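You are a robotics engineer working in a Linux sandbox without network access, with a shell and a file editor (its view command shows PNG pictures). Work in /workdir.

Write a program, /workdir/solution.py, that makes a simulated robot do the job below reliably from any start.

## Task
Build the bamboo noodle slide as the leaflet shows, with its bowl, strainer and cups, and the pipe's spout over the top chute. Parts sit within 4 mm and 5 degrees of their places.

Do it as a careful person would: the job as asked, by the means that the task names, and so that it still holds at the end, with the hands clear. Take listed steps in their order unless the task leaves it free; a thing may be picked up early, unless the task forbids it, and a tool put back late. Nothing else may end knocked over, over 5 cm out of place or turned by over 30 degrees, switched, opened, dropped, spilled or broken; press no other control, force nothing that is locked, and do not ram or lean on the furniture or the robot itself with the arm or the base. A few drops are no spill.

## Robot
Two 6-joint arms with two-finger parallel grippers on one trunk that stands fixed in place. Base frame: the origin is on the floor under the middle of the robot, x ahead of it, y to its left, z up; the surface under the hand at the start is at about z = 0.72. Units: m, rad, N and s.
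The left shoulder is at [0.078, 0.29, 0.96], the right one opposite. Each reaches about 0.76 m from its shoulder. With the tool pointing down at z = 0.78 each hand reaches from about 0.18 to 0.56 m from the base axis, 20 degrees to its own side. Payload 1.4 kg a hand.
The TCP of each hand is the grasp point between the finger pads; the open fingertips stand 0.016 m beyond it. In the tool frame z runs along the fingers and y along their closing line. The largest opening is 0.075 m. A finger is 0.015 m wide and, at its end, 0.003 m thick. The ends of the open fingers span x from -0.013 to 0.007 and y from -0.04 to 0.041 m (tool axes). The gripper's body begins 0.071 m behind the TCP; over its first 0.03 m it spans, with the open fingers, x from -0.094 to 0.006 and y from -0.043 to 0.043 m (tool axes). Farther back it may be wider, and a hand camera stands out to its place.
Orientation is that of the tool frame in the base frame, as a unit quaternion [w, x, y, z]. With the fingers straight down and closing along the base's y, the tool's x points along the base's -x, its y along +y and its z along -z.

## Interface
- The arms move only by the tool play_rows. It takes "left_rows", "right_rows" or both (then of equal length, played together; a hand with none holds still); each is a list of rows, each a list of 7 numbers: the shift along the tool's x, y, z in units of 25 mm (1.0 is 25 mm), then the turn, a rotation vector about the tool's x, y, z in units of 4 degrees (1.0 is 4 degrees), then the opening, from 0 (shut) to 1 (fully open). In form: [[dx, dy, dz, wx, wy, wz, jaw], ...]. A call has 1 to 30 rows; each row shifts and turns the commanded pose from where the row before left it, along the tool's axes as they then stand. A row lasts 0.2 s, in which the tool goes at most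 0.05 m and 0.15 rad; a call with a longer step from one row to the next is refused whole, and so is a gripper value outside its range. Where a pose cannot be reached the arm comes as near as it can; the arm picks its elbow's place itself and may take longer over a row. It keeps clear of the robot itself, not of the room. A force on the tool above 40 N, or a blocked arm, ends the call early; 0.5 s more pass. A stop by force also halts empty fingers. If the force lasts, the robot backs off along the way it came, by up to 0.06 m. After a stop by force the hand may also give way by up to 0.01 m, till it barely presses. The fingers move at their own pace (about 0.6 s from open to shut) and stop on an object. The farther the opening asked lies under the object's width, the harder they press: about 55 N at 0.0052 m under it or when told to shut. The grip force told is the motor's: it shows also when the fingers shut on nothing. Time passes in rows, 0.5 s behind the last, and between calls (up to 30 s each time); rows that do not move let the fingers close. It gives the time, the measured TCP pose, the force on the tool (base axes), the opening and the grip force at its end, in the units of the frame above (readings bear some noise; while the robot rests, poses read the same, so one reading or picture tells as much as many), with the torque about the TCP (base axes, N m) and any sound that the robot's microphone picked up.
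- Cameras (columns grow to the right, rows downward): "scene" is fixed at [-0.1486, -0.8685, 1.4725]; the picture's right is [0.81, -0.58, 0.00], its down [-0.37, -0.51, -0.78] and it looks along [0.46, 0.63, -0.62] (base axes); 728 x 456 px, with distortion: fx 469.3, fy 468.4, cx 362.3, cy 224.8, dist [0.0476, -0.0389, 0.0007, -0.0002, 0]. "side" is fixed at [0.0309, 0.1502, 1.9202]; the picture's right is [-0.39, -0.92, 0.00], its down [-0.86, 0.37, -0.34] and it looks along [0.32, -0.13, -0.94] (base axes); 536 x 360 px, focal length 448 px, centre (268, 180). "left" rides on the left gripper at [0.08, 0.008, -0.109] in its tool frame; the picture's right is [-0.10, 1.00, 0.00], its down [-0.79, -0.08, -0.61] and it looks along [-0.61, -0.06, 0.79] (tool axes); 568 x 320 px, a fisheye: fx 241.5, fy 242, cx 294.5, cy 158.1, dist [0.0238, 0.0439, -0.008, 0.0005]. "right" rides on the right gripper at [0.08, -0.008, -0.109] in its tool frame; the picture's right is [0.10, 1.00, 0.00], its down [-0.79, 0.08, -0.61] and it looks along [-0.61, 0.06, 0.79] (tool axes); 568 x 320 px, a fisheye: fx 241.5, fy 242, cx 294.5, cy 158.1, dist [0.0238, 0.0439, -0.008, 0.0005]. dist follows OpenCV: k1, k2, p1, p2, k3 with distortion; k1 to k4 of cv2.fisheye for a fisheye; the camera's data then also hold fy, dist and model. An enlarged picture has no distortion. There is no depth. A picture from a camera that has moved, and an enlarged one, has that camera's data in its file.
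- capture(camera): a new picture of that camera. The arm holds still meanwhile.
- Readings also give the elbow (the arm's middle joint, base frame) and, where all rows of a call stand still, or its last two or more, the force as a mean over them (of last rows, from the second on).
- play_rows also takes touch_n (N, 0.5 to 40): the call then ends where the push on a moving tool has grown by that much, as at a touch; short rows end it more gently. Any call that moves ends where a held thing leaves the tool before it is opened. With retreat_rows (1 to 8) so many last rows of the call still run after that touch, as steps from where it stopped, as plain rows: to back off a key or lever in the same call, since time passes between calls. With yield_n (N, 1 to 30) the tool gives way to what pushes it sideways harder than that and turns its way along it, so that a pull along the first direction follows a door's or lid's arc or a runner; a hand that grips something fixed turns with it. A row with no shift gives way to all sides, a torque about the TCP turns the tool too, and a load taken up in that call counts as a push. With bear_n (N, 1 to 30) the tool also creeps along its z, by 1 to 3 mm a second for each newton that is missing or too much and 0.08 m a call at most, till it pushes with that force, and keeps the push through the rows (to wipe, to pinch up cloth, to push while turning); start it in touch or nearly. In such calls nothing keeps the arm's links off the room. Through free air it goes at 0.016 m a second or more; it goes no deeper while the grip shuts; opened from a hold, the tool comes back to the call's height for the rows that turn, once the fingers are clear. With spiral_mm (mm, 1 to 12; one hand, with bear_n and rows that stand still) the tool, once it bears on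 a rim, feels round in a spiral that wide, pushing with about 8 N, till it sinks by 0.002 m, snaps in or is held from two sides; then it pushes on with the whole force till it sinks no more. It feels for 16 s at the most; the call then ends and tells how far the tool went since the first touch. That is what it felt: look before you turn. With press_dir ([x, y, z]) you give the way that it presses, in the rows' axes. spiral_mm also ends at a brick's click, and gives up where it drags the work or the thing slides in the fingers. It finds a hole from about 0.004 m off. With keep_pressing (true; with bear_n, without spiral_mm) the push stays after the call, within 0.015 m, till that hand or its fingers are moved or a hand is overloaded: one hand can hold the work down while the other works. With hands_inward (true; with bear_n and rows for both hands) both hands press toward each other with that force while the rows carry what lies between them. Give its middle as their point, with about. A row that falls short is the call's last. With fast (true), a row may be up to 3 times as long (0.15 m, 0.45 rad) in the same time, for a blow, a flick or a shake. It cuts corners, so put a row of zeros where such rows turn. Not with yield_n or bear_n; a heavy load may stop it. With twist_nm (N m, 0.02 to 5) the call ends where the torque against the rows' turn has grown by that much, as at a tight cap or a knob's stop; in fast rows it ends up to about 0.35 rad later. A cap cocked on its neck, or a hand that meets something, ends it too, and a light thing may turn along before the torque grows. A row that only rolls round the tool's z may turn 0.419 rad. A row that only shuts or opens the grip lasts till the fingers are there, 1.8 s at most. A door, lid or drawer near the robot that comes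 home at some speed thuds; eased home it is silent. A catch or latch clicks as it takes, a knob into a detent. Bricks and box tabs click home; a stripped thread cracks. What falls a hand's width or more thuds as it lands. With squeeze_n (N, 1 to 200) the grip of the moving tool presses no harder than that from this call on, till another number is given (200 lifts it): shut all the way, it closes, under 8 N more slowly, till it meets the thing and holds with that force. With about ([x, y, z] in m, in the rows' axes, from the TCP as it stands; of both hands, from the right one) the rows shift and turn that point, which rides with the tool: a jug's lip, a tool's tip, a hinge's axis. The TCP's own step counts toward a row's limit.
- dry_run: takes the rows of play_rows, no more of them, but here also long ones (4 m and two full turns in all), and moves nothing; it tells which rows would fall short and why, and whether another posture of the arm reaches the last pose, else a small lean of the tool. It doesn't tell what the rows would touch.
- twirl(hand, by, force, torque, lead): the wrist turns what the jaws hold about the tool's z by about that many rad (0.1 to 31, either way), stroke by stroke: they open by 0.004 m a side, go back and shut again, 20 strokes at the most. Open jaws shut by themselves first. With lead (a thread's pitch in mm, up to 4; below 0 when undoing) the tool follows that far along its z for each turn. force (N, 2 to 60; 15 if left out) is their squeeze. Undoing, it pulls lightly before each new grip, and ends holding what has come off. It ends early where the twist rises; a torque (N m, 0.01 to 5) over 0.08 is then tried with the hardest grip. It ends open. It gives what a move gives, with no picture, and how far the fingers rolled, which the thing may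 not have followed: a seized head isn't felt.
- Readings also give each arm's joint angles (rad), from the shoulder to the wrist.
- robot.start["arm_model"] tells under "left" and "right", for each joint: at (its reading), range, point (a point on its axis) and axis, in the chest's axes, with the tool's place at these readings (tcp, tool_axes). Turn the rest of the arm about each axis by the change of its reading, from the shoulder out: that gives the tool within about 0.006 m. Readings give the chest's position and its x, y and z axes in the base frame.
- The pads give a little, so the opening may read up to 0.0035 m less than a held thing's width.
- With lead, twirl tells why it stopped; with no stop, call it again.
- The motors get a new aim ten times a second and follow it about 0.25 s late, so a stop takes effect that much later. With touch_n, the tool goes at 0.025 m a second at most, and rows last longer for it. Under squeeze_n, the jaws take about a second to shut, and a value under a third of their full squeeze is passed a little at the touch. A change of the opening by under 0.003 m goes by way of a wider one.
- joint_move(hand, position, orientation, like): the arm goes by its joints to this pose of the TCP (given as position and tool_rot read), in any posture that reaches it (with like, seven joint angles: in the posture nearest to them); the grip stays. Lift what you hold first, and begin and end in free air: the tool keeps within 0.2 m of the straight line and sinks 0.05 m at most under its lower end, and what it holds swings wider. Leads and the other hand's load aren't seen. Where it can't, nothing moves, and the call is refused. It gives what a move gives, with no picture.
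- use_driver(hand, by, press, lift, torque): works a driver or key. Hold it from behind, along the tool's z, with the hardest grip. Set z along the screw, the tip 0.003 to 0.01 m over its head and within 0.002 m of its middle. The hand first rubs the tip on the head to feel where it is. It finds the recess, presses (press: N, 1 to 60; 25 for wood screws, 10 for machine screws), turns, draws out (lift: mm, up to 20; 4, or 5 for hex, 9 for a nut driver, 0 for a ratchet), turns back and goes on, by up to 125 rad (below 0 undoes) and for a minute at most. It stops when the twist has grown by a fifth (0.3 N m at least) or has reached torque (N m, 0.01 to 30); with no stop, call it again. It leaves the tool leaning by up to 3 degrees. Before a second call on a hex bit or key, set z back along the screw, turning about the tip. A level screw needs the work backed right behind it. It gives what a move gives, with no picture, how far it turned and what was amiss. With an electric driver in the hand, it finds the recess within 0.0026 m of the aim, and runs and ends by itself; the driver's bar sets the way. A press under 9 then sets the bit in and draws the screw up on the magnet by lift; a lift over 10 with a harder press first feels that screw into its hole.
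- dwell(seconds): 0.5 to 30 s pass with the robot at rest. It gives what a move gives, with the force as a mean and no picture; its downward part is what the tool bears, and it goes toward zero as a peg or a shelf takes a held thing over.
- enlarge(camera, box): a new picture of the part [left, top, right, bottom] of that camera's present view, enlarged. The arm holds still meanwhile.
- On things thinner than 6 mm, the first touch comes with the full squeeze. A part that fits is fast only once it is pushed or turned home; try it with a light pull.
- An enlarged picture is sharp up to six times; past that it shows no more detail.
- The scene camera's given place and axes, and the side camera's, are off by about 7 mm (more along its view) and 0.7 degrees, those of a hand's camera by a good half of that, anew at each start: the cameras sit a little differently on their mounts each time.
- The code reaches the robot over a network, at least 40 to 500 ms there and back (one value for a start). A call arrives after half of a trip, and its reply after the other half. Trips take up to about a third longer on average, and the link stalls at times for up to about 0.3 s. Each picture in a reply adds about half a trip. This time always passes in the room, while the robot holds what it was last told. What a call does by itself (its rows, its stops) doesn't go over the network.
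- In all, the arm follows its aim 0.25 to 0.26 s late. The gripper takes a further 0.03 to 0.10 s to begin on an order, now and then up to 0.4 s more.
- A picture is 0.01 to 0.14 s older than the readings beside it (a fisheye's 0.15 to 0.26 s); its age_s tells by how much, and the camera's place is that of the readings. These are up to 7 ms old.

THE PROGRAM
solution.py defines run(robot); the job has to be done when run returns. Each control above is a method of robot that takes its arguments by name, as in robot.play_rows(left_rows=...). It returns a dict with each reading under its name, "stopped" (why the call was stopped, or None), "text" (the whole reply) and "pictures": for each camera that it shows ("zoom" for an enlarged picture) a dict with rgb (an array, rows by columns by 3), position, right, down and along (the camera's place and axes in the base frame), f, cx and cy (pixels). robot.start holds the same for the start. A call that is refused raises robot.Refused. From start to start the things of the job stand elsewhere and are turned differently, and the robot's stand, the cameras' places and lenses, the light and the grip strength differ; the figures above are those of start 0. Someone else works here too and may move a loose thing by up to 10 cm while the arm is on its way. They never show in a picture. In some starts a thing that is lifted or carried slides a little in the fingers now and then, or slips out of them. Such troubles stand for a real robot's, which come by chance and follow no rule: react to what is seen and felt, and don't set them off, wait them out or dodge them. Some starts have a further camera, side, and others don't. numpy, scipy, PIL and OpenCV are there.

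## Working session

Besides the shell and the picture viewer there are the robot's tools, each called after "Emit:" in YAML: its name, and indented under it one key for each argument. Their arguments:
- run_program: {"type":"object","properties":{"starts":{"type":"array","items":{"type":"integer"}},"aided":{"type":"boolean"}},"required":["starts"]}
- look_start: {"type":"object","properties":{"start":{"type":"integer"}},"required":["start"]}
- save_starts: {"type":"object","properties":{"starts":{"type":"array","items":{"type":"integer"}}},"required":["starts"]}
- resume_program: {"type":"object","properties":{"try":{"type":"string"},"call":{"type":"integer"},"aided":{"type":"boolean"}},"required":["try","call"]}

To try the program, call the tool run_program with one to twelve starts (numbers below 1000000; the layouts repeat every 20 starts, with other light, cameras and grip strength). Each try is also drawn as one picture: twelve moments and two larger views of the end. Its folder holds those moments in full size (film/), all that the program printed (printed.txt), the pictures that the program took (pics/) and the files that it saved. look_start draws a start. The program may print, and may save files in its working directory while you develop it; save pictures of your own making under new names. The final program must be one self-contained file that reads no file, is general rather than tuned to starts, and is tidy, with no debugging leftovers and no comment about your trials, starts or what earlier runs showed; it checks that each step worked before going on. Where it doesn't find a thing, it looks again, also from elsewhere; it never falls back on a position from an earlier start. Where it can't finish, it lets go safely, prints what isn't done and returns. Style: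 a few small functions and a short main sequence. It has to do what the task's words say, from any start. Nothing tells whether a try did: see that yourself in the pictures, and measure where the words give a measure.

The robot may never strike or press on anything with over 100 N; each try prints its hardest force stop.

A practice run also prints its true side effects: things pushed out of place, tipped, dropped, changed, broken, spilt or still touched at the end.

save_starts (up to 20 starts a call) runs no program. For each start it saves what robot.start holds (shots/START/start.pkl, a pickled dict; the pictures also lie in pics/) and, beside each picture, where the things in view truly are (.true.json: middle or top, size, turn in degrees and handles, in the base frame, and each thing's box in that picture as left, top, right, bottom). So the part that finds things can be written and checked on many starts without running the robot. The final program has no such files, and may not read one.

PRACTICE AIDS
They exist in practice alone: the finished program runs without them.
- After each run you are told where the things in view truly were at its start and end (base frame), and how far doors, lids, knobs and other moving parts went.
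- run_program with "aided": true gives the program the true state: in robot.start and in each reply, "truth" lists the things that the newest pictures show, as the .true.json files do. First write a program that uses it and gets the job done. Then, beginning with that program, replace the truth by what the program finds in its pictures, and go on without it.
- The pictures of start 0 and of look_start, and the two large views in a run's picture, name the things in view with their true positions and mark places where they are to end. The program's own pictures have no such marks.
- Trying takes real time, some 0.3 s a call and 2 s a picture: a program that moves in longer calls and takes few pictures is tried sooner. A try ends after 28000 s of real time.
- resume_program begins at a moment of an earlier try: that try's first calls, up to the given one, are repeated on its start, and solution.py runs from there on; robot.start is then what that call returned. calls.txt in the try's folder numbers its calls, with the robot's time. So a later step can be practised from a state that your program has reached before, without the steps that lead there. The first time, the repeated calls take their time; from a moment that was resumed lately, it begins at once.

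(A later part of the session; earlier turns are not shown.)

```bash
cd /workdir; cat src/p6_arm.py src/p8_route.py
```

```text
# ---------------------------------------------------------------- the arms

ROW_UNITS = np.repeat([0.025, np.radians(4)], 3)
FULL_GAP = 0.075
# The arm's weights, as link, place on it and kg; and those of the parts.
MASSES = [(1, (0, 0, 0.13), 0.9), (2, (-0.05, 0, 0.12), 0.9), (3, (0, 0, 0.05), 0.45), (4, (0, 0, 0), 0.35), (5, (-0.03, 0, -0.1), 0.9)]
PAYLOADS = collections.defaultdict(lambda: 0.06, bowl=0.12, strainer=0.02)
# A joint gives way by this much for each N m that its motor does not know of.
SOFTNESS = np.array([12.5, 12.5, 12.5, 75, 75, 75]) / 1000
# It moves once its command leads it by the first row, and by the second for each N m that it bears.
FRICTION = np.array([[6.7, 4.9, 1.7, 11.5, 11, 11.1], [0, 2.05, 2.6, 5.6, 15.7, 9.7]]) / 1000
# Its link then trails the reading by about this much, give or take some play.
BACKLASH = np.array([3, 1.5, 0.7, 1, 1.3, 2]) / 1000
PLAY = np.array([1.5, 1.5, 2, 4, 3.5, 6]) / 1000
# A joint sticks unless it moves this far.
RUN_UP = np.array([13, 14, 14, 14, 26, 15]) / 1000


class Setback(Exception):
    """A step did not work out; it may be tried again."""


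def row_lengths(hand, path):
    """How much of the longest allowed row each step of a path of joint angles takes."""
    frames = forward(hand, path)
    steps = unframe(inv(frames[:-1]) @ frames[1:])
    return np.maximum(norm(steps[:, :3], axis=1) / 0.05, norm(steps[:, 3:], axis=1) / 0.15)


def along(path, lengths, marks):
    ends = np.r_[0, np.cumsum(lengths + 1e-9)]
    return np.stack([np.interp(marks, ends, joint) for joint in np.transpose(path)], -1)


def weight_torques(hand, q, masses):
    frames = links(hand, q + np.eye(7, 6, -1) * 1e-4)
    energy = sum(9.81 * mass * frames[link][:, 2] @ (*place, 1) for link, place, mass in masses)
    return (energy[0] - energy[1:]) / 1e-4


class Arm:
    """Moves an arm by where its links truly are, which the filter learns from the pictures."""

    def __init__(self, robot, belief, hand):
        self.robot, self.belief, self.hand, self.held, self.origin = robot, belief, hand, None, None
        self.offsets, self.play = belief.add([0.015, 0.025, 0.025, 0.045, 0.035, 0.035]), belief.add(PLAY)
        self.backlash, self.stand = belief.add(0.2 * BACKLASH + 0.001), belief.add(spread_of(10, 6, 0.6, 0.6))
        self.shoulder, self.opening = shift(0.06, 0.3 * SIDE[hand], 0.96), FULL_GAP
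        self.sense, self.flank, self.reading = *np.zeros((2, 6)), np.delete(robot.start[hand + "_joint angles"], 2)
        self.read(robot.start)
        self.command = inverse(hand, self.told)
        self.mount = inv(self.told) @ camera_frame(robot.start["pictures"][hand])

    def read(self, reply):
        self.gap, self.force = reply[self.hand + "_finger_gap"], np.array(reply[self.hand + "_contact_force"])
        self.told = shift(*reply[self.hand + "_position"])
        self.told[:3, :3] = Rotation.from_quat(np.roll(reply[self.hand + "_tool_rot"], -1)).as_matrix()
        self.moved_to(np.delete(reply[self.hand + "_joint angles"], 2))

    def moved_to(self, reading):
        self.flank, self.reading = np.clip(self.flank + (reading - self.reading) / 0.003, -1, 1), reading

    def seen_from(self, camera):
        """Reads the joints off the place told for the hand's camera, which is finer than their own readings."""
        reading = inverse(self.hand, camera @ inv(self.mount))
        if np.isfinite(reading).all():
            self.moved_to(reading)

    def error(self, x, flank):
        """What a link's true angle has beyond its reading."""
        return x[..., self.offsets] + x[..., self.play] - (BACKLASH + x[..., self.backlash]) * flank

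    def joints(self, x=None):
        return self.reading + self.error(self.belief.x if x is None else x, self.flank)

    def base(self, x=None):
        return self.shoulder @ frame((self.belief.x if x is None else x)[..., self.stand]) @ inv(self.shoulder)

    def at(self, x):
        return self.base(x) @ forward(self.hand, self.joints(x))

    @property
    def pose(self):
        return self.at(self.belief.x)

    @property
    def mesh(self):
        return hand_mesh(round(self.gap * 2000) / 2)

    def limbs(self):
        frames = self.base() @ np.array(links(self.hand, self.joints()))
        return [Solid(mesh, frames[link]) for link, mesh in LIMB_MESHES]

    def solve(self, poses):
        return inverse(self.hand, inv(self.base()) @ poses)

    def slack(self, q):
        """How far true joint angles keep from the joints' ends, and from a stretched elbow."""
        q = q - self.belief.x[self.offsets]
        room = (np.minimum(q - JOINT_LOW, JOINT_HIGH - q) - [0, 0, 0.35, 0, 0.3, 0]) * [1, 1, 0.5, 1, 1, 1]
        return np.nan_to_num(room.min(-1), nan=-1)

    def send(self, commands):
        """Plays commanded joint angles, one set a row, in more rows where a step is too long."""
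        path = [self.command]
        for command in np.clip(commands, JOINT_LOW + 0.005, JOINT_HIGH - 0.005):
            pieces = int(row_lengths(self.hand, [path[-1], command])[0] / 0.93) + 1
            path += list(np.linspace(path[-1], command, pieces + 1)[1:])
        frames = forward(self.hand, path)
        rows = np.c_[unframe(inv(frames[:-1]) @ frames[1:]) / ROW_UNITS, np.full(len(path) - 1, self.opening / FULL_GAP)]
        keep = np.exp(-np.ptp(path, axis=0).max() / 0.3) * 0.95
        self.belief.loosen(self.play, PLAY * np.sqrt(1 - keep ** 2), keep)
        for first in range(0, len(rows), 30):
            reply = self.robot.play_rows(**{self.hand + "_rows": rows[first:first + 30].tolist()})
            self.command = path[min(first + 30, len(rows))]
            self.read(reply)
            trouble = reply["stopped"] or next((key for key in reply if "out of reach" in key), None)
            if trouble:
                self.sense = np.zeros(6)
                self.reset(self.reading)
                raise Setback(f"the {self.hand} arm was stopped: {trouble}")

    def reset(self, command):
        """Tells the arm a command outright: rows only add to it, so it drifts, and after a stop it is unknown."""
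        self.command, T = command, forward(self.hand, command)
        quaternion = np.roll(Rotation.from_matrix(T[:3, :3]).as_quat(), 1)
        with contextlib.suppress(self.robot.Refused):
            self.read(self.robot.joint_move(hand=self.hand, position=T[:3, 3].tolist(), orientation=quaternion.tolist(),
                                            like=np.insert(command, 2, 0).tolist()))

    def lead(self, q, sense):
        """How far the commands have to be ahead of joints that move in these senses."""
        own, load = weight_torques(self.hand, q, MASSES), 0
        if self.held:
            centre = apply(inv(self.pose) @ self.held.pose, self.held.mesh.centre).mean(0)
            load = weight_torques(self.hand, q, [(5, centre, PAYLOADS[self.held.kind])])
        return sense * (FRICTION[0] + FRICTION[1] * np.abs(own)) - SOFTNESS * (0.032 * own + load)

    def follow(self, path, idle=None):
        """Takes the links through these true angles, one set a row. Joints that stay, or end idle, rest on their friction."""
        steps, commands, run = np.diff([self.joints(), *path], axis=0), [], np.zeros(6)
        moving = np.abs(steps).sum(0) > 0.004
        for q, step in zip(path, steps):
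            self.sense = np.clip(self.sense + step / 0.0015, -1, 1) * moving
            run = run * (run * self.sense > 0) + step
            reading = np.where(moving, q - self.error(self.belief.x, self.sense), self.reading)
            commands.append(reading + self.lead(q, self.sense))
        if idle is not None:
            self.sense[idle] = 0
            commands.append(reading + self.lead(q, self.sense))
        self.send(commands)
        self.flank = np.where(np.abs(run) > 0.012, np.sign(run), self.flank)

    def travel(self, corners, pace=0.8):
        """Goes through some sets of joint angles, starting and ending gently."""
        corners = [self.joints(), *corners]
        path = np.concatenate([np.linspace(a, b, 16) for a, b in zip(corners, corners[1:])])
        lengths = np.maximum(row_lengths(self.hand, path), np.abs(np.diff(path, axis=0)).max(1) / 0.15)
        speeds = np.arange(1, 200)
        speeds = next(v for v in (np.minimum(np.minimum(speeds[:n], speeds[:n][::-1] - 0.6) / 4, 1) * pace for n in speeds)
                      if v.sum() >= lengths.sum())
        self.follow(along(path, lengths, np.r_[np.cumsum(speeds) / speeds.sum(), 1] * lengths.sum()))

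    def reach(self, poses):
        path = self.solve(poses)
        if self.slack(path).min() < min(-0.03, self.slack(self.joints()) - 0.02):
            raise Setback(f"the {self.hand} arm does not reach there")
        return path

    def straight(self, goal, step):
        """Joint angles along the straight way to a pose, in rows no longer than step that end gently."""
        way = unframe(inv(self.pose) @ goal)
        rows = int(max(norm(way[:3]), 0.15 * norm(way[3:])) / step) + 1
        return self.reach(self.pose @ frame(np.r_[np.arange(1, rows), rows - 0.4, rows - 0.1, rows][:, None] / rows * way))

    def glide(self, goal, step=0.006):
        self.follow(self.straight(goal, step))

    def run_up(self, goal, side):
        """Comes to rest at a pose nearby in free air, from that side, with the joints that go on from there about to move."""
        end, start = self.reach(np.array([goal, shift(*0.01 * side) @ goal]))
        way = np.where(start < end - 0.0014, -1, 1) * np.maximum(np.abs(start - end), RUN_UP)
        first = self.straight(self.base() @ forward(self.hand, end + way), 0.012)
        self.follow([*first, *(end + np.outer([0.8, 0.6, 0.42, 0.26, 0.13, 0.04, 0], way))], np.abs(start - end) < 0.0014)

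    def grip(self, opening):
        self.opening = float(np.clip(opening, 0, FULL_GAP))
        self.send([self.command])
# ---------------------------------------------------------------- keeping clear

PARKED = np.array([0.0, -0.3, 1.65, 1.3, 1.35, -0.5])
ABOVE_ALL = TABLE + 0.26


def balls_of(arm, q, opening, load=None):
    """Centres and radii of balls that fill an arm at these true joint angles, with its load (points in the tool's frame)."""
    frames, base = links(arm.hand, q), arm.base()
    groups = [*LIMB_BALLS, (5, hand_balls(round(opening * 1000)))]
    if load is not None:
        groups.append((5, np.c_[load, np.full(len(load), 0.002)]))
    centres = [apply(base @ frames[link], balls[:, :3]) for link, balls in groups]
    return np.concatenate(centres, -2), np.concatenate([balls[:, 3] for _, balls in groups])


def cloud_of(solids, spacing=0.004):
    return np.concatenate([np.full((1, 3), 9.0), *(apply(solid.pose, solid.mesh.cloud(spacing)) for solid in solids)])


def tree_of(points):
    return cKDTree(points, leafsize=48, balanced_tree=False, compact_nodes=False)


class Room:
    """All that an arm has to keep clear of, when the other arm is parked."""

    def __init__(self, bench, without=(), floor=TABLE):
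        self.bench, self.floor = bench, floor
        self.things = tree_of(cloud_of(thing for thing in bench.known() if thing not in without and not isinstance(thing.carrier, Arm)))
        self.others = {hand: tree_of(balls_of(other, PARKED, FULL_GAP)[0])
                       for hand, other in zip(bench.arms, reversed(bench.arms.values()))}
        self.wall = 0.5 if bench.base.lost else bench.base.pose[1, 3] + 0.64

    def free(self, points):
        """The distance to the nearest thing, to the robot's slab and to the wall, up to 8 cm."""
        slab = norm(np.maximum(np.maximum(SLAB[0] - points, points - SLAB[1]), 0), axis=-1) - 0.006
        near = self.things.query(points, distance_upper_bound=0.08)[0]
        return np.minimum(np.minimum(near, 0.08), np.minimum(slab, self.wall - points[..., 1]))

    def gaps(self, arm, centres, radii):
        """The room round each ball of an arm: to anything, and to the floor that it is to stay over."""
        other = self.others[arm.hand].query(centres, distance_upper_bound=0.15)[0] - 0.06
        floor = np.where(norm(centres - arm.shoulder[:3, 3], axis=-1) > 0.25, self.floor, TABLE)
        return np.minimum(np.minimum(self.free(centres), other), centres[..., 2] - TABLE) - radii, centres[..., 2] - floor - radii

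    def clearance(self, arm, q, opening, load=None):
        return np.stack(self.gaps(arm, *balls_of(arm, q, opening, load)), -1).min(-2)

    def comfort(self, arm, q, opening):
        """The least share that any part of the arm has of the room it should have: the more, the farther from the fingertips."""
        centres, radii = balls_of(arm, q, opening)
        tool = (arm.base() @ forward(arm.hand, q))[..., None, :3, 3]
        return (self.gaps(arm, centres, radii)[0] / np.minimum(0.004 + 0.12 * norm(centres - tool, axis=-1), 0.03)).min(-1)


def retreats(arm, q):
    """Joint angles clear of a place: none, or with the shoulder raised, the tool lifted, or the tool lifted and drawn back."""
    tool, ways = forward(arm.hand, q), [q]
    for height in 0.06, 0.15, 0.27:
        lifted = shift(z=height) @ tool
        ways += [q - 2 * height * np.eye(6)[1], *inverse(arm.hand, np.array([lifted, lifted @ shift(z=-0.07)]))]
    return [way for way in ways if np.isfinite(way).all()]


def detours(bench, arm, start, goal):
    """Ways from one set of joint angles to another: straight, over the top, then by chance."""
    pairs = np.array(list(itertools.product(retreats(arm, start), retreats(arm, goal))))
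    for pair in pairs[np.argsort(norm(pairs - [start, goal], axis=2).sum(1))]:
        yield [*pair, goal]
    for count in range(150):
        a, b = bench.dice.choice(pairs)
        yield [a, (a + b) / 2 + bench.dice.normal(0, 0.1 + count / 400, 6), b, goal]


def travel(bench, arm, goal, floor=TABLE):
    """Takes an arm to some true joint angles by a way that keeps it and its load clear of everything."""
    room, start, opening = Room(bench, floor=floor), arm.joints(), max(arm.gap, arm.opening)
    load = apply(inv(arm.pose) @ arm.held.pose, arm.held.mesh.cloud(0.012)) if arm.held else None
    ends = room.clearance(arm, np.array([start, goal]), opening, load)
    least, best = min(0.04, *arm.slack(np.array([start, goal]))) - 0.001, (-np.inf, None)
    for corners in detours(bench, arm, start, goal):
        if arm.slack(np.array(corners)).min() < least:
            continue
        path = np.concatenate([np.linspace(a, b, 12) for a, b in zip([start, *corners], corners)])
        lengths = row_lengths(arm.hand, path)
        marks = np.linspace([0], [lengths.sum()], int(lengths.sum() / 0.3) + 2)
        need = np.minimum(np.minimum(ends[0] - 0.004 + 0.006 * marks, ends[1] - 0.004 + 0.006 * marks[::-1]), 0.03)
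        best = max(best, ((room.clearance(arm, along(path, lengths, marks[:, 0]), opening, load) - need).min(), corners),
                   key=lambda option: option[0])
        if best[0] >= 0:
            break
    if best[0] < -0.008:
        raise Setback(f"the {arm.hand} arm has no free way")
    arm.travel(best[1], 0.6 if arm.held else 0.8)


def park(bench, arm, floor=TABLE):
    if np.abs(arm.joints() - PARKED).max() > 0.15:
        travel(bench, arm, PARKED, floor)
```

```bash
cd /workdir; cat src/p9_find.py src/pa_survey.py
```

```text
# ---------------------------------------------------------------- finding things

TABLE_SPAN = (0.15, -0.82), (0.84, 0.68)
UPRIGHT = np.eye(4)
ROUGH = spread_of(4, 1, 0.4, 3)


def resting_ways(kind):
    """The ways a thing may rest on a level surface, the usual one first."""
    lying = [shift(-LENGTHS[kind] / 2000, 0, 0.012) @ turn(1, np.pi / 2)] if kind in LENGTHS else []
    if kind == "pipe":
        lying = [lying[0] @ turn(2, side * np.radians(83)) for side in (1, -1)]
    return [UPRIGHT, *lying]


@functools.cache
def template(kind, way, bearing, elevation):
    """Points on and beside a thing's edges, and their tones against the table's, from one direction."""
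    solid = Solid(MESHES[kind], resting_ways(kind)[way])
    middle = apply(solid.pose, solid.mesh.centre).mean(0)
    pose = shift(*middle) @ turn(2, bearing) @ turn(1, -np.pi / 2 - elevation) @ shift(z=-0.7)
    half = int(norm(apply(solid.pose, solid.mesh.centre) - middle, axis=1).max() / 0.0012) + 16
    view = View({"rgb": np.zeros((2 * half, 2 * half, 3)), "f": 560, "cx": half, "cy": half}, pose)
    sketch, dice = Sketch(view, [solid]), np.random.default_rng(0)
    points = apply(solid.pose, dice.choice(sketch.edges(0)[0], 160)) + dice.normal(0, 0.004, (160, 2)) @ pose[:3, :2].T
    return points, sample(tones(blurred(sketch.colour[sketch.faces], 2)), view.project(points)) - tones(GREY)


def table_grid(step, span=TABLE_SPAN):
    (x0, y0), (x1, y1) = span
    cells = np.mgrid[x0:x1:step, y0:y1:step].reshape(2, -1).T
    return np.c_[cells, np.full(len(cells), TABLE)]


class Scan:
    """A view made ready for searching: its tones against the table's, where neither the robot nor a known thing is."""

    def __init__(self, view, known=(), on_decks=False):
        self.view, sketch = view, Sketch(view, known)
        hidden = (sketch.faces >= 0) & ~(sketch.flat[sketch.faces] & on_decks)
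        hidden = cv2.dilate(hidden.astype(np.uint8), np.ones((3, 3)))
        cells = table_grid(0.02, ((0.28, -0.6), (0.7, 0.5)))
        pixels = view.project(cells)
        shown = view.shows(pixels) & (sample(hidden, pixels) == 0)
        shown = shown if shown.sum() > 10 else np.ones(len(cells), bool)
        distance = np.percentile(norm(cells[shown] - view.pose[:3, 3], axis=1), 25)
        image = tones(blurred(view.picture["rgb"], max(0.6, 0.002 * view.focal[0] / distance)))
        table = sample(image, pixels[shown])
        image -= np.median(table[table[:, 2] >= np.median(table[:, 2])], 0)
        usable = view.shows(np.stack(np.indices(hidden.shape)[::-1], -1)) & (hidden == 0)
        self.image = np.dstack([image, usable]).astype(np.float32)

    def match(self, kind, way, poses, count):
        """How much of the thing would show at each pose, and how alike the picture is there (at most 1)."""
        eye = apply(inv(poses), self.view.pose[None, :3, 3])[:, 0]
        bins = np.round([np.arctan2(eye[:, 1], eye[:, 0]) * 8 / np.pi % 16, np.arcsin(unit(eye)[:, 2]) * 12 / np.pi])
        if kind in ROUND and way == 0:
            poses, bins[0] = poses @ turn(2, np.arctan2(eye[:, 1], eye[:, 0])), 0
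        keys, frames = (bins[0] % 16 * 8 + np.clip(bins[1], 1, 6)).astype(int), inv(self.view.pose) @ poses
        near = self.view.shows(self.view.pixels(frames[:, :3, 3]), -20)
        shown, alike = np.zeros((2, len(poses)))
        for key in np.unique(keys[near]):
            points, expected = (a[:count] for a in template(kind, way, key // 8 * np.pi / 8, key % 8 * np.pi / 12))
            batch = np.flatnonzero(near & (keys == key))
            for k in np.array_split(batch, len(batch) // 20000 + 1):
                found = sample(self.image, self.view.pixels(apply(frames[k], points).astype(np.float32)))
                weight, a, b = found[..., 3:], expected + 0 * found[..., :3], found[..., :3]
                for tone in a, b:
                    tone -= (tone * weight).sum(1, keepdims=True) / (weight.sum(1, keepdims=True) + 1e-6) * [0.4, 0.4, 0.9]
                shown[k] = weight.mean((1, 2))
                alike[k] = 2 * (weight * a * b).sum((1, 2)) / ((weight * (a * a + b * b)).sum((1, 2)) + 1e-6)
        return shown ** 3, alike


def resemblance(scans, kind, way, poses, count=160):
    shown, alike = np.stack([scan.match(kind, way, poses, count) for scan in scans], 1)
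    return (shown * alike).sum(0) / (shown.sum(0) + 0.3)


def grounded(bench, poses):
    """Sets frames down on the table, or on the base or the holder where one is under them."""
    poses = poses.copy()
    poses[:, 2, 3] = TABLE
    for thing in bench.known():
        if thing.kind in DECKS:
            length, width, height = np.divide(DECKS[thing.kind], 1000)
            on = (np.abs(apply(inv(thing.pose), poses[:, :3, 3])[:, :2]) < (length / 2, width / 2)).all(1)
            poses[on, 2, 3] += height
    return poses


def table_top(scans):
    """The area in which the views show mostly the table's plain tone, and a margin for what things hide of it."""
    cells = table_grid(0.02)
    found = np.array([sample(scan.image, scan.view.project(cells)) for scan in scans])
    seen, plain = found[..., 3].sum(0), (found[..., 3] * (norm(found[..., :2], axis=-1) < 0.13)).sum(0)
    area = ((seen > 0.9) & (plain > 0.7 * seen)).reshape(len(np.unique(cells[:, 0])), -1)
    return Delaunay(cells[binary_dilation(binary_opening(area, np.ones((3, 3))), iterations=5).ravel(), :2])


def candidates(bench, scans, kind, way=0, span=TABLE_SPAN):
    """The likeliest places of a thing that rests in this way, as (resemblance, pose)."""
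    slim = way == 0 and kind in (*ROUND, "pipe")
    step = 0.006 if slim else 0.014 if kind in ("base", "leaflet") else 0.009
    cells = table_grid(step, span)
    poses = grounded(bench, shift(*(cells[bench.table.find_simplex(cells[:, :2]) >= 0] if bench.table else cells).T))
    if slim and kind in LENGTHS and not bench.known("holder"):
        poses = np.r_[poses, shift(z=DECKS["holder"][2] / 1000) @ poses]
    if kind == "leaflet":
        behind = (np.abs(poses[:, :2, 3] - bench.base.pose[:2, 3] - (0.25, 0)) < (0.11, 0.3)).all(1)
        poses = (poses[behind, None] @ turn(2, np.radians(np.arange(-115, -64, 5)))).reshape(-1, 4, 4)
    elif not slim:
        middles = poses[:, :3, 3] + [0, 0, 0.04 if kind == "chute" else 0.012]
        found = np.array([sample(scan.image, scan.view.project(middles)) for scan in scans])
        coloured = (found[..., 3] * (norm(found[..., :2], axis=-1) > 0.1)).sum(0) > 0.55 * found[..., 3].sum(0)
        poses = (poses[coloured, None] @ turn(2, np.arange(40) * np.pi / 20)).reshape(-1, 4, 4)
    for count, keep in (max(16, 600000 // (len(poses) + 5000)), len(poses) // 25 + 200), (120, 300):
        poses = poses[np.argsort(-resemblance(scans, kind, way, poses, count))[:keep]]
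    results = []
    while len(poses) and len(results) < 5:
        results.append(polished(bench, scans, kind, way, poses[0], step))
        turned = 0 if slim else norm(poses[:, :3, 0] - poses[0, :3, 0], axis=1)
        poses = poses[norm(poses[:, :3, 3] - poses[0, :3, 3], axis=1) + 0.02 * turned > 0.03]
    return sorted(results, key=lambda result: -result[0])


def polished(bench, scans, kind, way, pose, step):
    """The best resemblance and pose near a rough one."""
    for size in 0.6, 0.6, 0.35, 0.2:
        poses = pose @ frame(np.r_[[np.zeros(6)], bench.dice.normal(0, size, (60, 6)) * [step, step, 0, 0, 0, 0.12]])
        scores = resemblance(scans, kind, way, poses)
        pose = poses[scores.argmax()]
    return scores.max(), pose @ resting_ways(kind)[way]


def evidence(views, solid, others):
    """The share of a solid's edges that the views show where it is thought to be; NaN if it is in none of them."""
    found, seen, spread = 0, 0, np.diag(spread_of(3, 3, 1, 3) ** 2)
    for view in views:
        if view.shows(view.project(apply(solid.pose, solid.mesh.cloud(0.03)))).any():
            points, normals, steps = Sketch(view, [solid, *others]).edges(0)
            if len(points) >= 14:
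                T = inv(view.pose) @ solid.pose @ shift(*points.mean(0))
                found += len(points) * Outline(view, T, spread, points - points.mean(0), normals, steps).fit()[0]
                seen += len(points)
    return found / seen if seen else np.nan


def with_spout_found(bench, views, pose):
    """The pipe's frame, turned to where its spout shows best."""
    poses = pose @ turn(2, np.arange(30) * np.pi / 15)
    views = [*views, *(bench.picture(name, apply(poses, MESHES["spout"].centre).reshape(-1, 3)) for name in bench.fixed)]
    return poses[np.nan_to_num([evidence(views, Solid(MESHES["spout"], pose), bench.known()) for pose in poses]).argmax()]


def spout_turn(bench, view, pipe, degrees):
    """How far a view shows the spout turned from where it is thought to be, give or take so much; and the weight of that."""
    points, normals, steps = bench.sketch(view, [pipe]).edges(0, 2000)
    top, spread, out = shift(z=0.22), np.diag(spread_of(0.7, 0.7, 0.2, degrees) ** 2), norm(points[:, :2], axis=1) > 0.014
    if out.sum() < 20:
        return 0, 0
    share, change, H, _ = Outline(view, inv(view.pose) @ pipe.pose @ top, spread, points[out] - top[:3, 3], normals[out], steps[out]).fit()
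    return change[5], (share > FOUND) * share * (1 / inv(inv(spread) + H)[5, 5] - 1 / spread[5, 5])


def find_spout(bench, pipe):
    """Measures the pipe's turn, which only its spout tells, in the cameras that show that. Gives whether they did."""
    box, views = apply(pipe.pose, list(itertools.product((-0.04, 0.08), (-0.05, 0.05), (0.16, 0.25)))), []
    for name in bench.cameras:
        if (norm(bench.sketch(bench.view(name), [pipe]).edges(0)[0][:, :2], axis=1) > 0.014).sum() > 3:
            views.append(bench.picture(name, box))
            bench.learn(name, views[-1], [pipe])
    for degrees in 10, 4, 3:
        turns, weights = np.transpose([(0, 1), *(spout_turn(bench, view, pipe, degrees) for view in views)])
        pipe.offset = pipe.offset @ turn(2, np.average(turns, weights=weights))
    return weights.sum() > np.radians(1.5) ** -2


def seek(bench, views, thing):
    """Looks for a lost thing: first standing on the table, then lying, then on the base or the holder."""
    least = (0.2, 0.2) if thing.kind == "leaflet" else (0.33, FOUND)
    for on_decks in False, True:
        scans = [Scan(view, bench.known(), on_decks) for view in views]
        for way in range(len(resting_ways(thing.kind))):
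            for score, pose in candidates(bench, scans, thing.kind, way):
                if score > least[0] and evidence(views, Solid(thing.mesh, pose), bench.known()) > least[1]:
                    thing.put(with_spout_found(bench, views, pose) if (thing.kind, way) == ("pipe", 0) else pose, ROUGH)
                    thing.lost = False
                    return


# ---------------------------------------------------------------- taking stock

def viewpoint(bench, arm, points, worth, floor, taken=()):
    """Joint angles from which the hand's camera shows the most of some points, unlike those already taken."""
    q = bench.dice.uniform((-0.9, -0.5, 0.7, -0.1, 0.9, -1.9), (1.3, 1.1, 2.2, 0.9, 2.25, 1.9), (2500, 6))
    q[:, 3] = np.pi - q[:, 1:4].sum(1)
    q = q[arm.slack(q) > 0.08]
    field = bench.view(arm.hand)
    field.blockers = [Solid(arm.mesh, arm.pose), arm.limbs()[-1]]
    sketch, cameras = Sketch(field, []), arm.base() @ forward(arm.hand, q) @ inv(arm.pose) @ field.pose
    seen = apply(inv(cameras), points)
    pixels = field.pixels(seen)
    shown = (field.shows(pixels, 20) & (sketch.face_at(pixels) < 0)) * np.minimum(0.3 / norm(seen, axis=-1), 1)
    score = shown @ worth / worth.sum()
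    for other in taken:
        score *= np.minimum(norm((q - other) * [1.5, 1.5, 1.5, 1, 1, 0.5], axis=1), 1.2)
    order = np.argsort(-score)[:400]
    order = order[Room(bench, floor=floor).clearance(arm, q[order], arm.gap).min(1) > 0.03]
    if not len(order):
        raise Setback(f"the {arm.hand} arm has no free place to look from")
    return q[order[0]], shown[order[0]]


def find_base(bench, name, view):
    """Looks for the base in one camera's view."""
    for _, pose in candidates(bench, [Scan(view)], "base", span=((0.25, -0.45), (0.78, 0.35))):
        bench.base.put(pose, spread_of(25, 0, 0, 4))
        if bench.learn(name, view, [bench.base]).get(bench.base, 0) > FOUND:
            bench.base.lost = False
            return


def glance(bench):
    """A view from each camera, fitted to the base, which is sought first if it is not where it was."""
    views = {name: bench.picture(name) for name in (*bench.fixed, *bench.arms)}
    for hand, arm in bench.arms.items():
        bench.learn(hand, views[hand], [arm])
    bench.base.lost = bench.base.lost or evidence(views.values(), bench.base, bench.known()[1:]) < GONE
    for name, view in views.items():
        if bench.base.lost:
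            find_base(bench, name, view)
    for name, view in views.items():
        bench.learn(name, view, bench.known("base"))
    return list(views.values())


def survey(bench):
    """Shows the table to each hand's camera from a few places, which also tells the arms' errors."""
    views, cells = [], table_grid(0.05, ((0.2, -0.7), (0.72, 0.56)))
    points = np.r_[cells, cloud_of(bench.known("base"), 0.06)]
    worth = np.r_[np.ones(len(cells)), np.full(len(points) - len(cells), 0.8)]
    for hand, arm in bench.arms.items():
        taken = [PARKED]
        for _ in range(4):
            q, shown = viewpoint(bench, arm, points, worth, ABOVE_ALL, taken)
            travel(bench, arm, q, ABOVE_ALL)
            views.append(bench.picture(hand))
            if bench.base.lost:
                find_base(bench, hand, views[-1])
            else:
                bench.learn(hand, views[-1], [bench.base])
            taken.append(q)
            worth[:len(cells)] *= 1 - 0.9 * shown[:len(cells)]
        park(bench, arm, ABOVE_ALL)
    return views


def take_stock(bench):
    """Makes sure of where everything is. What is missing is sought from here, then with the arms parked, then from all round."""
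    for effort in range(2 if bench.table is None else 0, 4):
        for arm in bench.arms.values() if effort else ():
            park(bench, arm, ABOVE_ALL)
        views = glance(bench)
        if effort > 1:
            views += survey(bench)
        if bench.base.lost:
            continue
        bench.table = bench.table or table_top([Scan(view) for view in views])
        for thing in bench.things:
            if thing.kind in (*WIDTHS, "holder") and (thing.carrier or not thing.lost):
                share = evidence(views, thing, [other for other in bench.known() if other is not thing])
                thing.lost = thing.lost if np.isnan(share) else share < (FOUND if thing.lost else GONE)
                if thing.lost or share < 0.4: note("stock", effort, thing, share)
        for thing in bench.things:
            if thing.lost:
                seek(bench, views, thing)
                note("sought", effort, thing, thing.lost or thing.pose[:3, 3])
        points = cloud_of(bench.known(), 0.015)
        bench.safe = bench.safe or Delaunay(points[points[:, 2] < TABLE + 0.008, :2])
        if not any(thing.lost for thing in bench.things if thing.kind in WIDTHS or effort == 2):
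            return
    if bench.base.lost:
        raise Setback("the base is not in sight")
```

```bash
cd /workdir; cat src/pb_plan.py src/pc_hand.py
```

```text
# ---------------------------------------------------------------- choosing a hand and a grasp

WIDTHS = {"cup": 0.052, "bowl": 0.005, "strainer": 0.010, "chute": 0.046, **dict.fromkeys(LENGTHS, 0.024)}
OPENINGS = {kind: max(width + 0.015, 0.024) for kind, width in WIDTHS.items()}
# Ranges of where along a part it is pinched and how deep between the pads (mm), and of the tool's tilt and roll (degrees).
PINCHES = {"cup": [(47, 47), (-3, -3), (-60, 30), (0, 0)], "bowl": [(35, 35), (3, 3), (-60, 30), (-8, -8)],
           "strainer": [(30, 30), (8, 10.5), (-60, 30), (-4, -4)], "chute": [(-100, 60), (1, 1), (-60, 30), (-45, 45)],
           **{kind: [(max(top - 110, 32), top - 7), (2, 12), (-90, 45), (0, 0)] for kind, top in LENGTHS.items()}}
WALLS = {"bowl": 45.3, "strainer": 44.8}
BACK_OFF, LIFT = 0.065, 0.04
SPINS = turn(2, np.arange(24) * np.pi / 12)
# Costs of moves.
EASY, FAIR, HARD, HOPELESS = 2.2, 6, 10, 25
Move = collections.namedtuple("Move", "cost arm thing grasp goal")


def cheapest(moves):
    return min(moves, key=lambda move: move.cost, default=Move(np.inf, None, None, None, None))


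def lies(pose):
    return pose[..., 2, 2] < 0.7


@functools.cache
def surface_of(kind):
    return tree_of(MESHES[kind].cloud(0.002))


def pinches(kind, shares, lying):
    """Tool frames in a part's frame, each from five numbers between 0 and 1, and how awkward each is."""
    low, high = np.transpose([(12, LENGTHS[kind] - 7), (6, 14), (-110, 110), (0, 0)] if lying and kind in LENGTHS else PINCHES[kind])
    place, depth, tilt, roll = (low + shares[:, :4] * (high - low)).T
    yaw = np.pi * (np.round(shares[:, 4]) if kind in ("chute", *WALLS) else 2 * shares[:, 4])
    point, costs = shift(0, WALLS.get(kind, 0) / 1000, place / 1000) @ turn(0, np.radians(roll)), (tilt / 110) ** 2 + np.maximum(depth - 4, 0) / 12
    if kind == "chute":
        # From the side, the fingers have to reach past the far rim, and to meet that first.
        point = CHUTE_AXIS @ shift(place / 1000) @ turn(0, np.radians(roll)) @ shift(0, -roll * np.abs(roll) / 460e3, -np.abs(roll) / 4.4e3)
        costs += (roll / 24) ** 2 + ((place + 20) / 70) ** 2
    frames = point @ turn(2, yaw) @ turn(0, np.pi) @ turn(1, np.radians(tilt)) @ shift(0.002 - depth / 5000, 0, -depth / 1000)
    balls = np.concatenate([hand_balls(round(OPENINGS[kind] * 1000)), *(balls for link, balls in LIMB_BALLS if link == 5)])
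    gaps = surface_of(kind).query(apply(frames, balls[:, :3]), distance_upper_bound=0.045)[0] - balls[:, 3]
    clear = (gaps > 0.003 + 0.04 * norm(balls[:, :3], axis=1)).all(1)
    if kind == "pipe":
        shut = hand_balls(round(WIDTHS[kind] * 1000))
        clear &= (surface_of("spout").query(apply(frames, shut[:, :3]), distance_upper_bound=0.045)[0] > shut[:, 3] + 0.006).all(1)
    return frames, np.where(clear, costs, np.inf)


def rate(room, arm, kind, poses, grasps):
    """For each pose of a part and each grasp: the cost of coming in, holding and lifting, and the tool's frame."""
    tools = poses[:, None, None] @ (SPINS if kind in ROUND else SPINS[:1])[:, None] @ grasps
    q = arm.solve(np.array([tools @ shift(z=-BACK_OFF), tools @ shift(z=-0.4 * BACK_OFF), tools, shift(z=LIFT) @ tools]))
    slack, costs = arm.slack(q).min(0), np.full(tools.shape[:3], np.inf)
    q = q[:, slack > 0.01]
    comfort = np.concatenate([room.comfort(arm, q[:3], OPENINGS[kind]), room.comfort(arm, q[2:], WIDTHS[kind])]).min(0)
    costs[slack > 0.01] = np.maximum(comfort, 0.25) ** -2 + 60 * np.maximum(0.25 - comfort, 0)
    costs += (0.12 / np.clip(slack, 0.01, 0.4)) ** 2
    return costs.min(1), np.take_along_axis(tools, costs.argmin(1)[:, None, :, None, None], 1)[:, 0]


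def good_grasps(bench, room, arm, kind, poses, many):
    """Unlike grasps that suit a part at all these poses, and their costs: drawn by chance, then bettered step by step."""
    def judged(shares):
        frames, costs = pinches(kind, shares, lies(poses).all())
        clear = np.isfinite(costs)
        rated, tools = rate(room, arm, kind, poses, frames[clear])
        frames[clear], costs[clear] = inv(poses[0]) @ tools[0], costs[clear] + rated.sum(0)
        return frames, costs

    count = 48 if many else 12
    drawn = 4 * count if kind in ROUND else 1500
    shares = np.clip(bench.dice.uniform(-0.1, 1.1, (drawn, 5)), 0, 1)
    frames, costs = judged(shares)
    keep = np.argsort(costs * bench.dice.uniform(1, count / 8, drawn))[:count]
    for size in 0.12, 0.08, 0.05, 0.03:
        if EASY < costs[keep].min() < np.inf:
            steps = bench.dice.normal(0, size, (drawn // 6 // count + 3, count, 5))
            shares = np.clip([shares[keep], *(shares[keep] + steps)], 0, 1).reshape(-1, 5)
            frames, costs = judged(shares)
            keep = costs.reshape(-1, count).argmin(0) * count + np.arange(count)
    keep = keep[costs[keep] <= max(costs[keep].min(), HOPELESS)]
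    return frames[keep], costs[keep]


def free_spots(bench, room, thing):
    """Poses on open parts of the table: upright, and lying too for a thing that lies."""
    spots = []
    for way in resting_ways(thing.kind)[:None if lies(thing.pose) else 1]:
        places = bench.dice.uniform(bench.safe.min_bound, bench.safe.max_bound, (3000, 2))
        poses = shift(*places.T, TABLE) @ turn(2, bench.dice.uniform(0, 2 * np.pi, 3000)) @ way
        points = apply(poses, thing.mesh.cloud(0.025))
        inside = (bench.safe.find_simplex(points[..., :2]) >= 0) | (points[..., 2] > TABLE + 0.02)
        poses, points = poses[inside.all(1)], points[inside.all(1)]
        spots += list(poses[room.free(points).min(1) > 0.035][:40 if thing.kind in ROUND else 400])
    return np.reshape(spots, (-1, 4, 4))


def legs(bench, room, thing, pose, spots):
    """For each spot, the easiest move of a thing between a pose and that spot."""
    moves = []
    for arm in bench.arms.values():
        grasps, costs = good_grasps(bench, room, arm, thing.kind, pose[None], lies(thing.pose) or thing.kind not in ROUND)
        totals = rate(room, arm, thing.kind, spots, grasps)[0] + costs
        moves.append([Move(total.min(), arm, thing, grasps[total.argmin()], spot) for total, spot in zip(totals, spots)])
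    return [cheapest(pair) for pair in zip(*moves)]


def direct_move(bench, thing, goal, variety):
    room, moves = Room(bench, [thing]), []
    for arm in bench.arms.values():
        grasps, costs = good_grasps(bench, room, arm, thing.kind, np.array([thing.pose, goal]), lies(thing.pose))
        moves += [Move(cost + bench.dice.uniform(0, variety), arm, thing, grasp, None) for grasp, cost in zip(grasps, costs)]
    return cheapest(moves)


def staging_move(bench, thing, goal):
    """The easiest move of a thing to a spot from which it can go on to its goal, or else to one that both hands reach well.

    Its cost is that of the moves that follow too."""
    room, moves = Room(bench, [thing]), []
    spots = free_spots(bench, room, thing)
    for first, second in zip(*(legs(bench, room, thing, pose, spots) for pose in (thing.pose, goal))):
        before, after = (norm(pose[:2, 3] - (0.3, 0)) for pose in (thing.pose, first.goal))
        moves.append(first._replace(cost=first.cost + 2 + min(second.cost, FAIR + 20 * after if after < before - 0.1 else np.inf)))
    return cheapest(moves)


def taking_cost(bench, thing, without=()):
    room = Room(bench, [thing, *without])
    return min(good_grasps(bench, room, arm, thing.kind, thing.pose[None], True)[1].min() for arm in bench.arms.values())


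def clearing_move(bench, thing, loose):
    """A move that takes a loose neighbour out of the way, if such make a thing hard to take."""
    def distance(pose):
        return norm(pose[..., :2, 3] - thing.pose[:2, 3], axis=-1)

    near = [other for other in loose if 0 < distance(other.pose) < 0.15]
    if taking_cost(bench, thing) < max(FAIR, taking_cost(bench, thing, near) + 2):
        return None
    for other in sorted(near, key=lambda other: min(taking_cost(bench, thing, [other]), HOPELESS) + 20 * distance(other.pose)):
        room = Room(bench, [other])
        spots = free_spots(bench, room, other)
        move = cheapest(legs(bench, room, other, other.pose, spots[distance(spots) > 0.17]))
        if move.cost < FAIR:
            return move


def best_move(bench, things, goal, loose, variety):
    """The next move towards getting one of some things to a goal: straight there, to a spot, or of a thing that is in the way."""
    move = cheapest(direct_move(bench, thing, goal, variety) for thing in things)
    if move.cost > FAIR + variety:
        move = cheapest([move, *(staging_move(bench, thing, goal) for thing in things)])
    if move.cost > HARD + variety:
        move = next(filter(None, (clearing_move(bench, thing, loose) for thing in things)), move)
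    return move


# ---------------------------------------------------------------- picking and placing

# How far a part sinks into its seat from where it may first touch it, and how far aside it may then be.
DEPTHS = {"cup": 0.005, "bowl": 0.005, "strainer": 0.008, "chute": 0.0115, **dict.fromkeys(LENGTHS, 0.016)}
AIMS = {"cup": 0.0014, "bowl": 0.0012, "strainer": 0.002, "chute": 0.002, **dict.fromkeys(LENGTHS, 0.002)}
# How much farther the hand is sent, to press it home; the strainer is let go just above the bowl's rim.
PRESSES = {"cup": 0.002, "bowl": 0.002, "strainer": -0.002, "chute": 0.003, **dict.fromkeys(LENGTHS, 0.003)}
IN_HAND = {kind: np.r_[np.full(3, 0.002), np.radians([5, 4, 8] if kind in ("bowl", "strainer") else [2, 4, 3])] for kind in WIDTHS}
NUDGE = spread_of(1, 0, 0, 0.25)
EMPTY = 0.0015


def misfit(thing, goal):
    """A thing's shift and turn from a goal; a round thing's turn about its own axis does not count."""
    off = inv(goal) @ thing.pose
    return unframe(off @ turn(2, -yaw_of(off)) if thing.kind in ROUND else off)


def aside(thing, goal):
    """How far a thing's feet are beside their places."""
    feet = np.outer(CHUTE_FEET if thing.kind == "chute" else [0], X) / 1000
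    return norm((apply(thing.pose, feet) - apply(goal, feet))[:, :2], axis=1).max()


def sits(thing, goal, high=0.003):
    """Whether a thing is in its place, and all the way down."""
    off, points = misfit(thing, goal), thing.mesh.cloud(0.01)
    return aside(thing, goal) < 0.004 and norm(off[3:]) < np.radians(3.5) and (apply(frame(off), points) - points)[:, 2].max() < high


def look_closer(bench, things, but=None):
    """Learns from the two cameras that show the last of some things best, enlarged on it. Gives each thing's best share."""
    points = np.concatenate([apply(things[-1].pose @ shift(dx, dy, dz), things[-1].mesh.cloud(0.02))
                             for dx, dy, dz in itertools.product((-0.04, 0.04), (-0.04, 0.04), (-0.04, 0.01))])
    shown = {name: len(bench.sketch(bench.view(name), things[-1:]).edges(0)[0]) for name in bench.cameras if name != but}
    best = collections.defaultdict(float)
    for name in sorted((name for name in shown if shown[name] > 12), key=lambda name: (name in SIDE, -shown[name]))[:2]:
        for thing, share in bench.learn(name, bench.picture(name, points), things).items():
            best[thing] = max(share, best[thing])
    return best


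def look(bench, arm, things, sure=lambda: True, view=None):
    """Learns from the hand's camera, and from others unless that makes sure. Gives whether the first and the last thing show."""
    shares = collections.defaultdict(float, bench.learn(arm.hand, view or bench.picture(arm.hand), things))
    ends = things[0], things[-1]
    closer = shares if min(shares[thing] for thing in ends) > FOUND and sure() else look_closer(bench, things, arm.hand)
    if things[-1].kind == "pipe":
        find_spout(bench, things[-1])
    return min(max(shares[thing], closer[thing]) for thing in ends) > FOUND


def sight(bench, arm, thing):
    """Finds a part that is to be taken in the hand's camera, where it was or close by."""
    view = bench.picture(arm.hand)
    for spread in np.zeros(6), spread_of(10, 0, 0, 5):
        thing.loosen(spread)
        if bench.learn(arm.hand, view, [thing]).get(thing, 0) > FOUND:
            return thing.kind == "pipe" and find_spout(bench, thing)
    thing.lost = True
    raise Setback(f"the {thing.kind} is not where it was")


def find_in_hand(bench, arm, landmarks=()):
    """Finds how the part sits between the fingers, where it may have slid."""
    thing, view = arm.held, bench.picture(arm.hand)
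    spread, held, tries = IN_HAND[thing.kind], inv(arm.pose) @ thing.pose, []
    for slide in [np.zeros(6), *bench.dice.normal(0, spread * [2, 1, 2, 1, 2.5, 1], (40, 6))]:
        thing.put(arm.pose @ frame(slide) @ held, spread, arm)
        share = np.nan_to_num(bench.fit(arm.hand, bench.sketch(view, [thing]), 0, thing)[0])
        tries.append((share - 0.015 * norm(slide / spread), slide))
        if max(score for score, _ in tries) > max(0.66 - 0.02 * len(tries), 0.45):
            break
    thing.put(arm.pose @ frame(max(tries, key=lambda one: one[0])[1]) @ held, spread, arm)
    note("in hand", thing, len(tries), tries[0][0], max(t[0] for t in tries))
    if not look(bench, arm, [*landmarks, thing], view=view):
        raise Setback(f"the {thing.kind} or the base does not show where it should be")
    note("slid", unframe(inv(arm.pose) @ thing.pose @ inv(held)))


def pick(bench, arm, thing, grasp):
    arm.reset(arm.command)
    arm.opening = OPENINGS[thing.kind]
    travel(bench, arm, arm.solve(thing.pose @ grasp @ shift(z=-BACK_OFF)))
    for tries in range(4):
        sight(bench, arm, thing)
        near = thing.pose @ grasp @ shift(z=-0.028)
        if tries == 3 or (tries and norm((inv(near) @ arm.pose)[:2, 3]) < 0.003):
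            break
        arm.run_up(near, -near[:3, 2])
    arm.glide(thing.pose @ grasp)
    note("at grasp", unframe(inv(thing.pose @ grasp) @ arm.pose))
    arm.grip(0)
    if not 0.75 * WIDTHS[thing.kind] - 0.002 < arm.gap < WIDTHS[thing.kind] + 0.007:
        thing.lost = True
        raise Setback(f"the {thing.kind} was not caught")
    arm.held, arm.origin = thing, thing.pose
    thing.put(thing.pose, IN_HAND[thing.kind], arm)
    note("gap", arm.gap)
    arm.glide(shift(z=LIFT) @ arm.pose, 0.005)
    find_in_hand(bench, arm)


def tool_for(arm, goal, height):
    """The tool's frame that has the held part this high over a goal."""
    return shift(z=height) @ goal @ inv(arm.held.pose) @ arm.pose


def carry(bench, arm, goals):
    """Takes the held part over the easiest of some goals, and gives that one. A round part's frame is turned to match it."""
    thing, grasp = arm.held, inv(arm.held.pose) @ arm.pose
    costs, tools = rate(Room(bench), arm, thing.kind, shift(z=0.006) @ goals, grasp[None])
    if not (costs < 2 * HOPELESS).any():
        raise Setback(f"the {thing.kind} sits badly in the hand")
    goal, tool = goals[costs.argmin()], tools[costs.argmin(), 0]
    thing.offset = thing.offset @ turn(2, -yaw_of(inv(goal) @ tool @ inv(grasp)))
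    travel(bench, arm, arm.solve(tool_for(arm, goal, LIFT)))
    return goal


def withdraw(arm, opening):
    arm.grip(opening)
    poses = arm.pose @ shift(z=np.linspace(0, -BACK_OFF, 9))
    arm.glide(poses[np.cumprod(arm.slack(arm.solve(poses[1:])) > -0.02).sum()], 0.008)


def release(arm, goal, carrier=None):
    thing, arm.held = arm.held, None
    thing.put(goal @ turn(2, yaw_of(inv(goal) @ thing.pose)), spread_of(2, 2, 2, 2), carrier)
    withdraw(arm, OPENINGS[thing.kind])


def set_down(bench, arm, goals):
    """Puts the held part on the table, to be taken anew."""
    thing, goal = arm.held, carry(bench, arm, goals)
    with contextlib.suppress(Setback):
        find_in_hand(bench, arm)
    arm.run_up(tool_for(arm, goal, 0.014), Z)
    look(bench, arm, [thing])
    arm.glide(tool_for(arm, goal, -0.003), 0.003)
    note("set", thing, misfit(thing, goal), arm.force)
    release(arm, goal)
    if not look(bench, arm, [thing]):
        thing.lost = True
        raise Setback(f"the {thing.kind} did not stay where it was put")
    note("released", thing, misfit(thing, goal))


def aim(bench, arm, seat):
    """Holds the part just over its seat, by what the cameras show."""
    thing = arm.held
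    for tries in range(6):
        arm.run_up(tool_for(arm, seat.pose, DEPTHS[seat.kind] + (0.008 if tries else 0.011)), Z)
        if not look(bench, arm, [*bench.landmarks(), thing], sure=lambda: tries > 0):
            raise Setback(f"the {seat.kind} or the base does not show where it should be")
        note("ran up", thing, misfit(thing, seat.pose))
        if aside(thing, seat.pose) < AIMS[seat.kind] * (1 + tries / 6) and norm(misfit(thing, seat.pose)[3:]) < np.radians(1.5):
            return


def stir(arm, goal):
    """Works a part that has caught on an edge into its seat: presses it down and leads it round in shrinking circles."""
    angles, radii = np.arange(24) * np.pi / 4, np.linspace(0.0035, 0, 24)
    arm.follow(arm.reach(shift(radii * np.cos(angles), radii * np.sin(angles)) @ tool_for(arm, goal, -0.01)))


def lower(bench, arm, seat):
    """Sinks the part into its seat. Gives whether it is home."""
    thing, press = arm.held, PRESSES[seat.kind]

    def home():
        return sits(thing, seat.pose, 0.003 + max(-2 * press, 0))

    arm.glide(shift(z=-press - misfit(thing, seat.pose)[2]) @ arm.pose, 0.0025)
    note("lowered", thing, misfit(thing, seat.pose), arm.force)
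    if press > 0 and misfit(thing, seat.pose)[2] > 0.002:
        stir(arm, seat.pose)
        arm.glide(tool_for(arm, seat.pose, -press))
        note("stirred", thing, misfit(thing, seat.pose), arm.force)
    thing.loosen(IN_HAND[seat.kind] / 2)
    bench.base.loosen(NUDGE)
    seen = look(bench, arm, [*bench.landmarks(), thing], sure=home)
    note("seen down", thing, misfit(thing, seat.pose))
    return seen and home()


def insert(bench, arm, seat):
    """Puts the held part into its seat."""
    thing = arm.held
    carry(bench, arm, seat.pose[None])
    for _ in range(4):
        bench.base.loosen(NUDGE)
        find_in_hand(bench, arm, bench.landmarks())
        aim(bench, arm, seat)
        if lower(bench, arm, seat):
            break
        arm.glide(shift(z=DEPTHS[seat.kind] + 0.018 - misfit(thing, seat.pose)[2]) @ arm.pose, 0.004)
    else:
        raise Setback(f"the {seat.kind} does not go into its seat")
    release(arm, seat.pose, bench.base)
    if not look(bench, arm, [*bench.landmarks(), thing], sure=lambda: sits(thing, seat.pose, 0.002)) or not sits(thing, seat.pose):
        raise Setback(f"the {seat.kind} does not sit right")
    note("released", thing, misfit(thing, seat.pose))
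    if seat.kind in LENGTHS:
        thing.put(seat.pose @ turn(2, yaw_of(inv(seat.pose) @ thing.pose)), spread_of(0.3, 0.2, 0.2, 1), bench.base)
```

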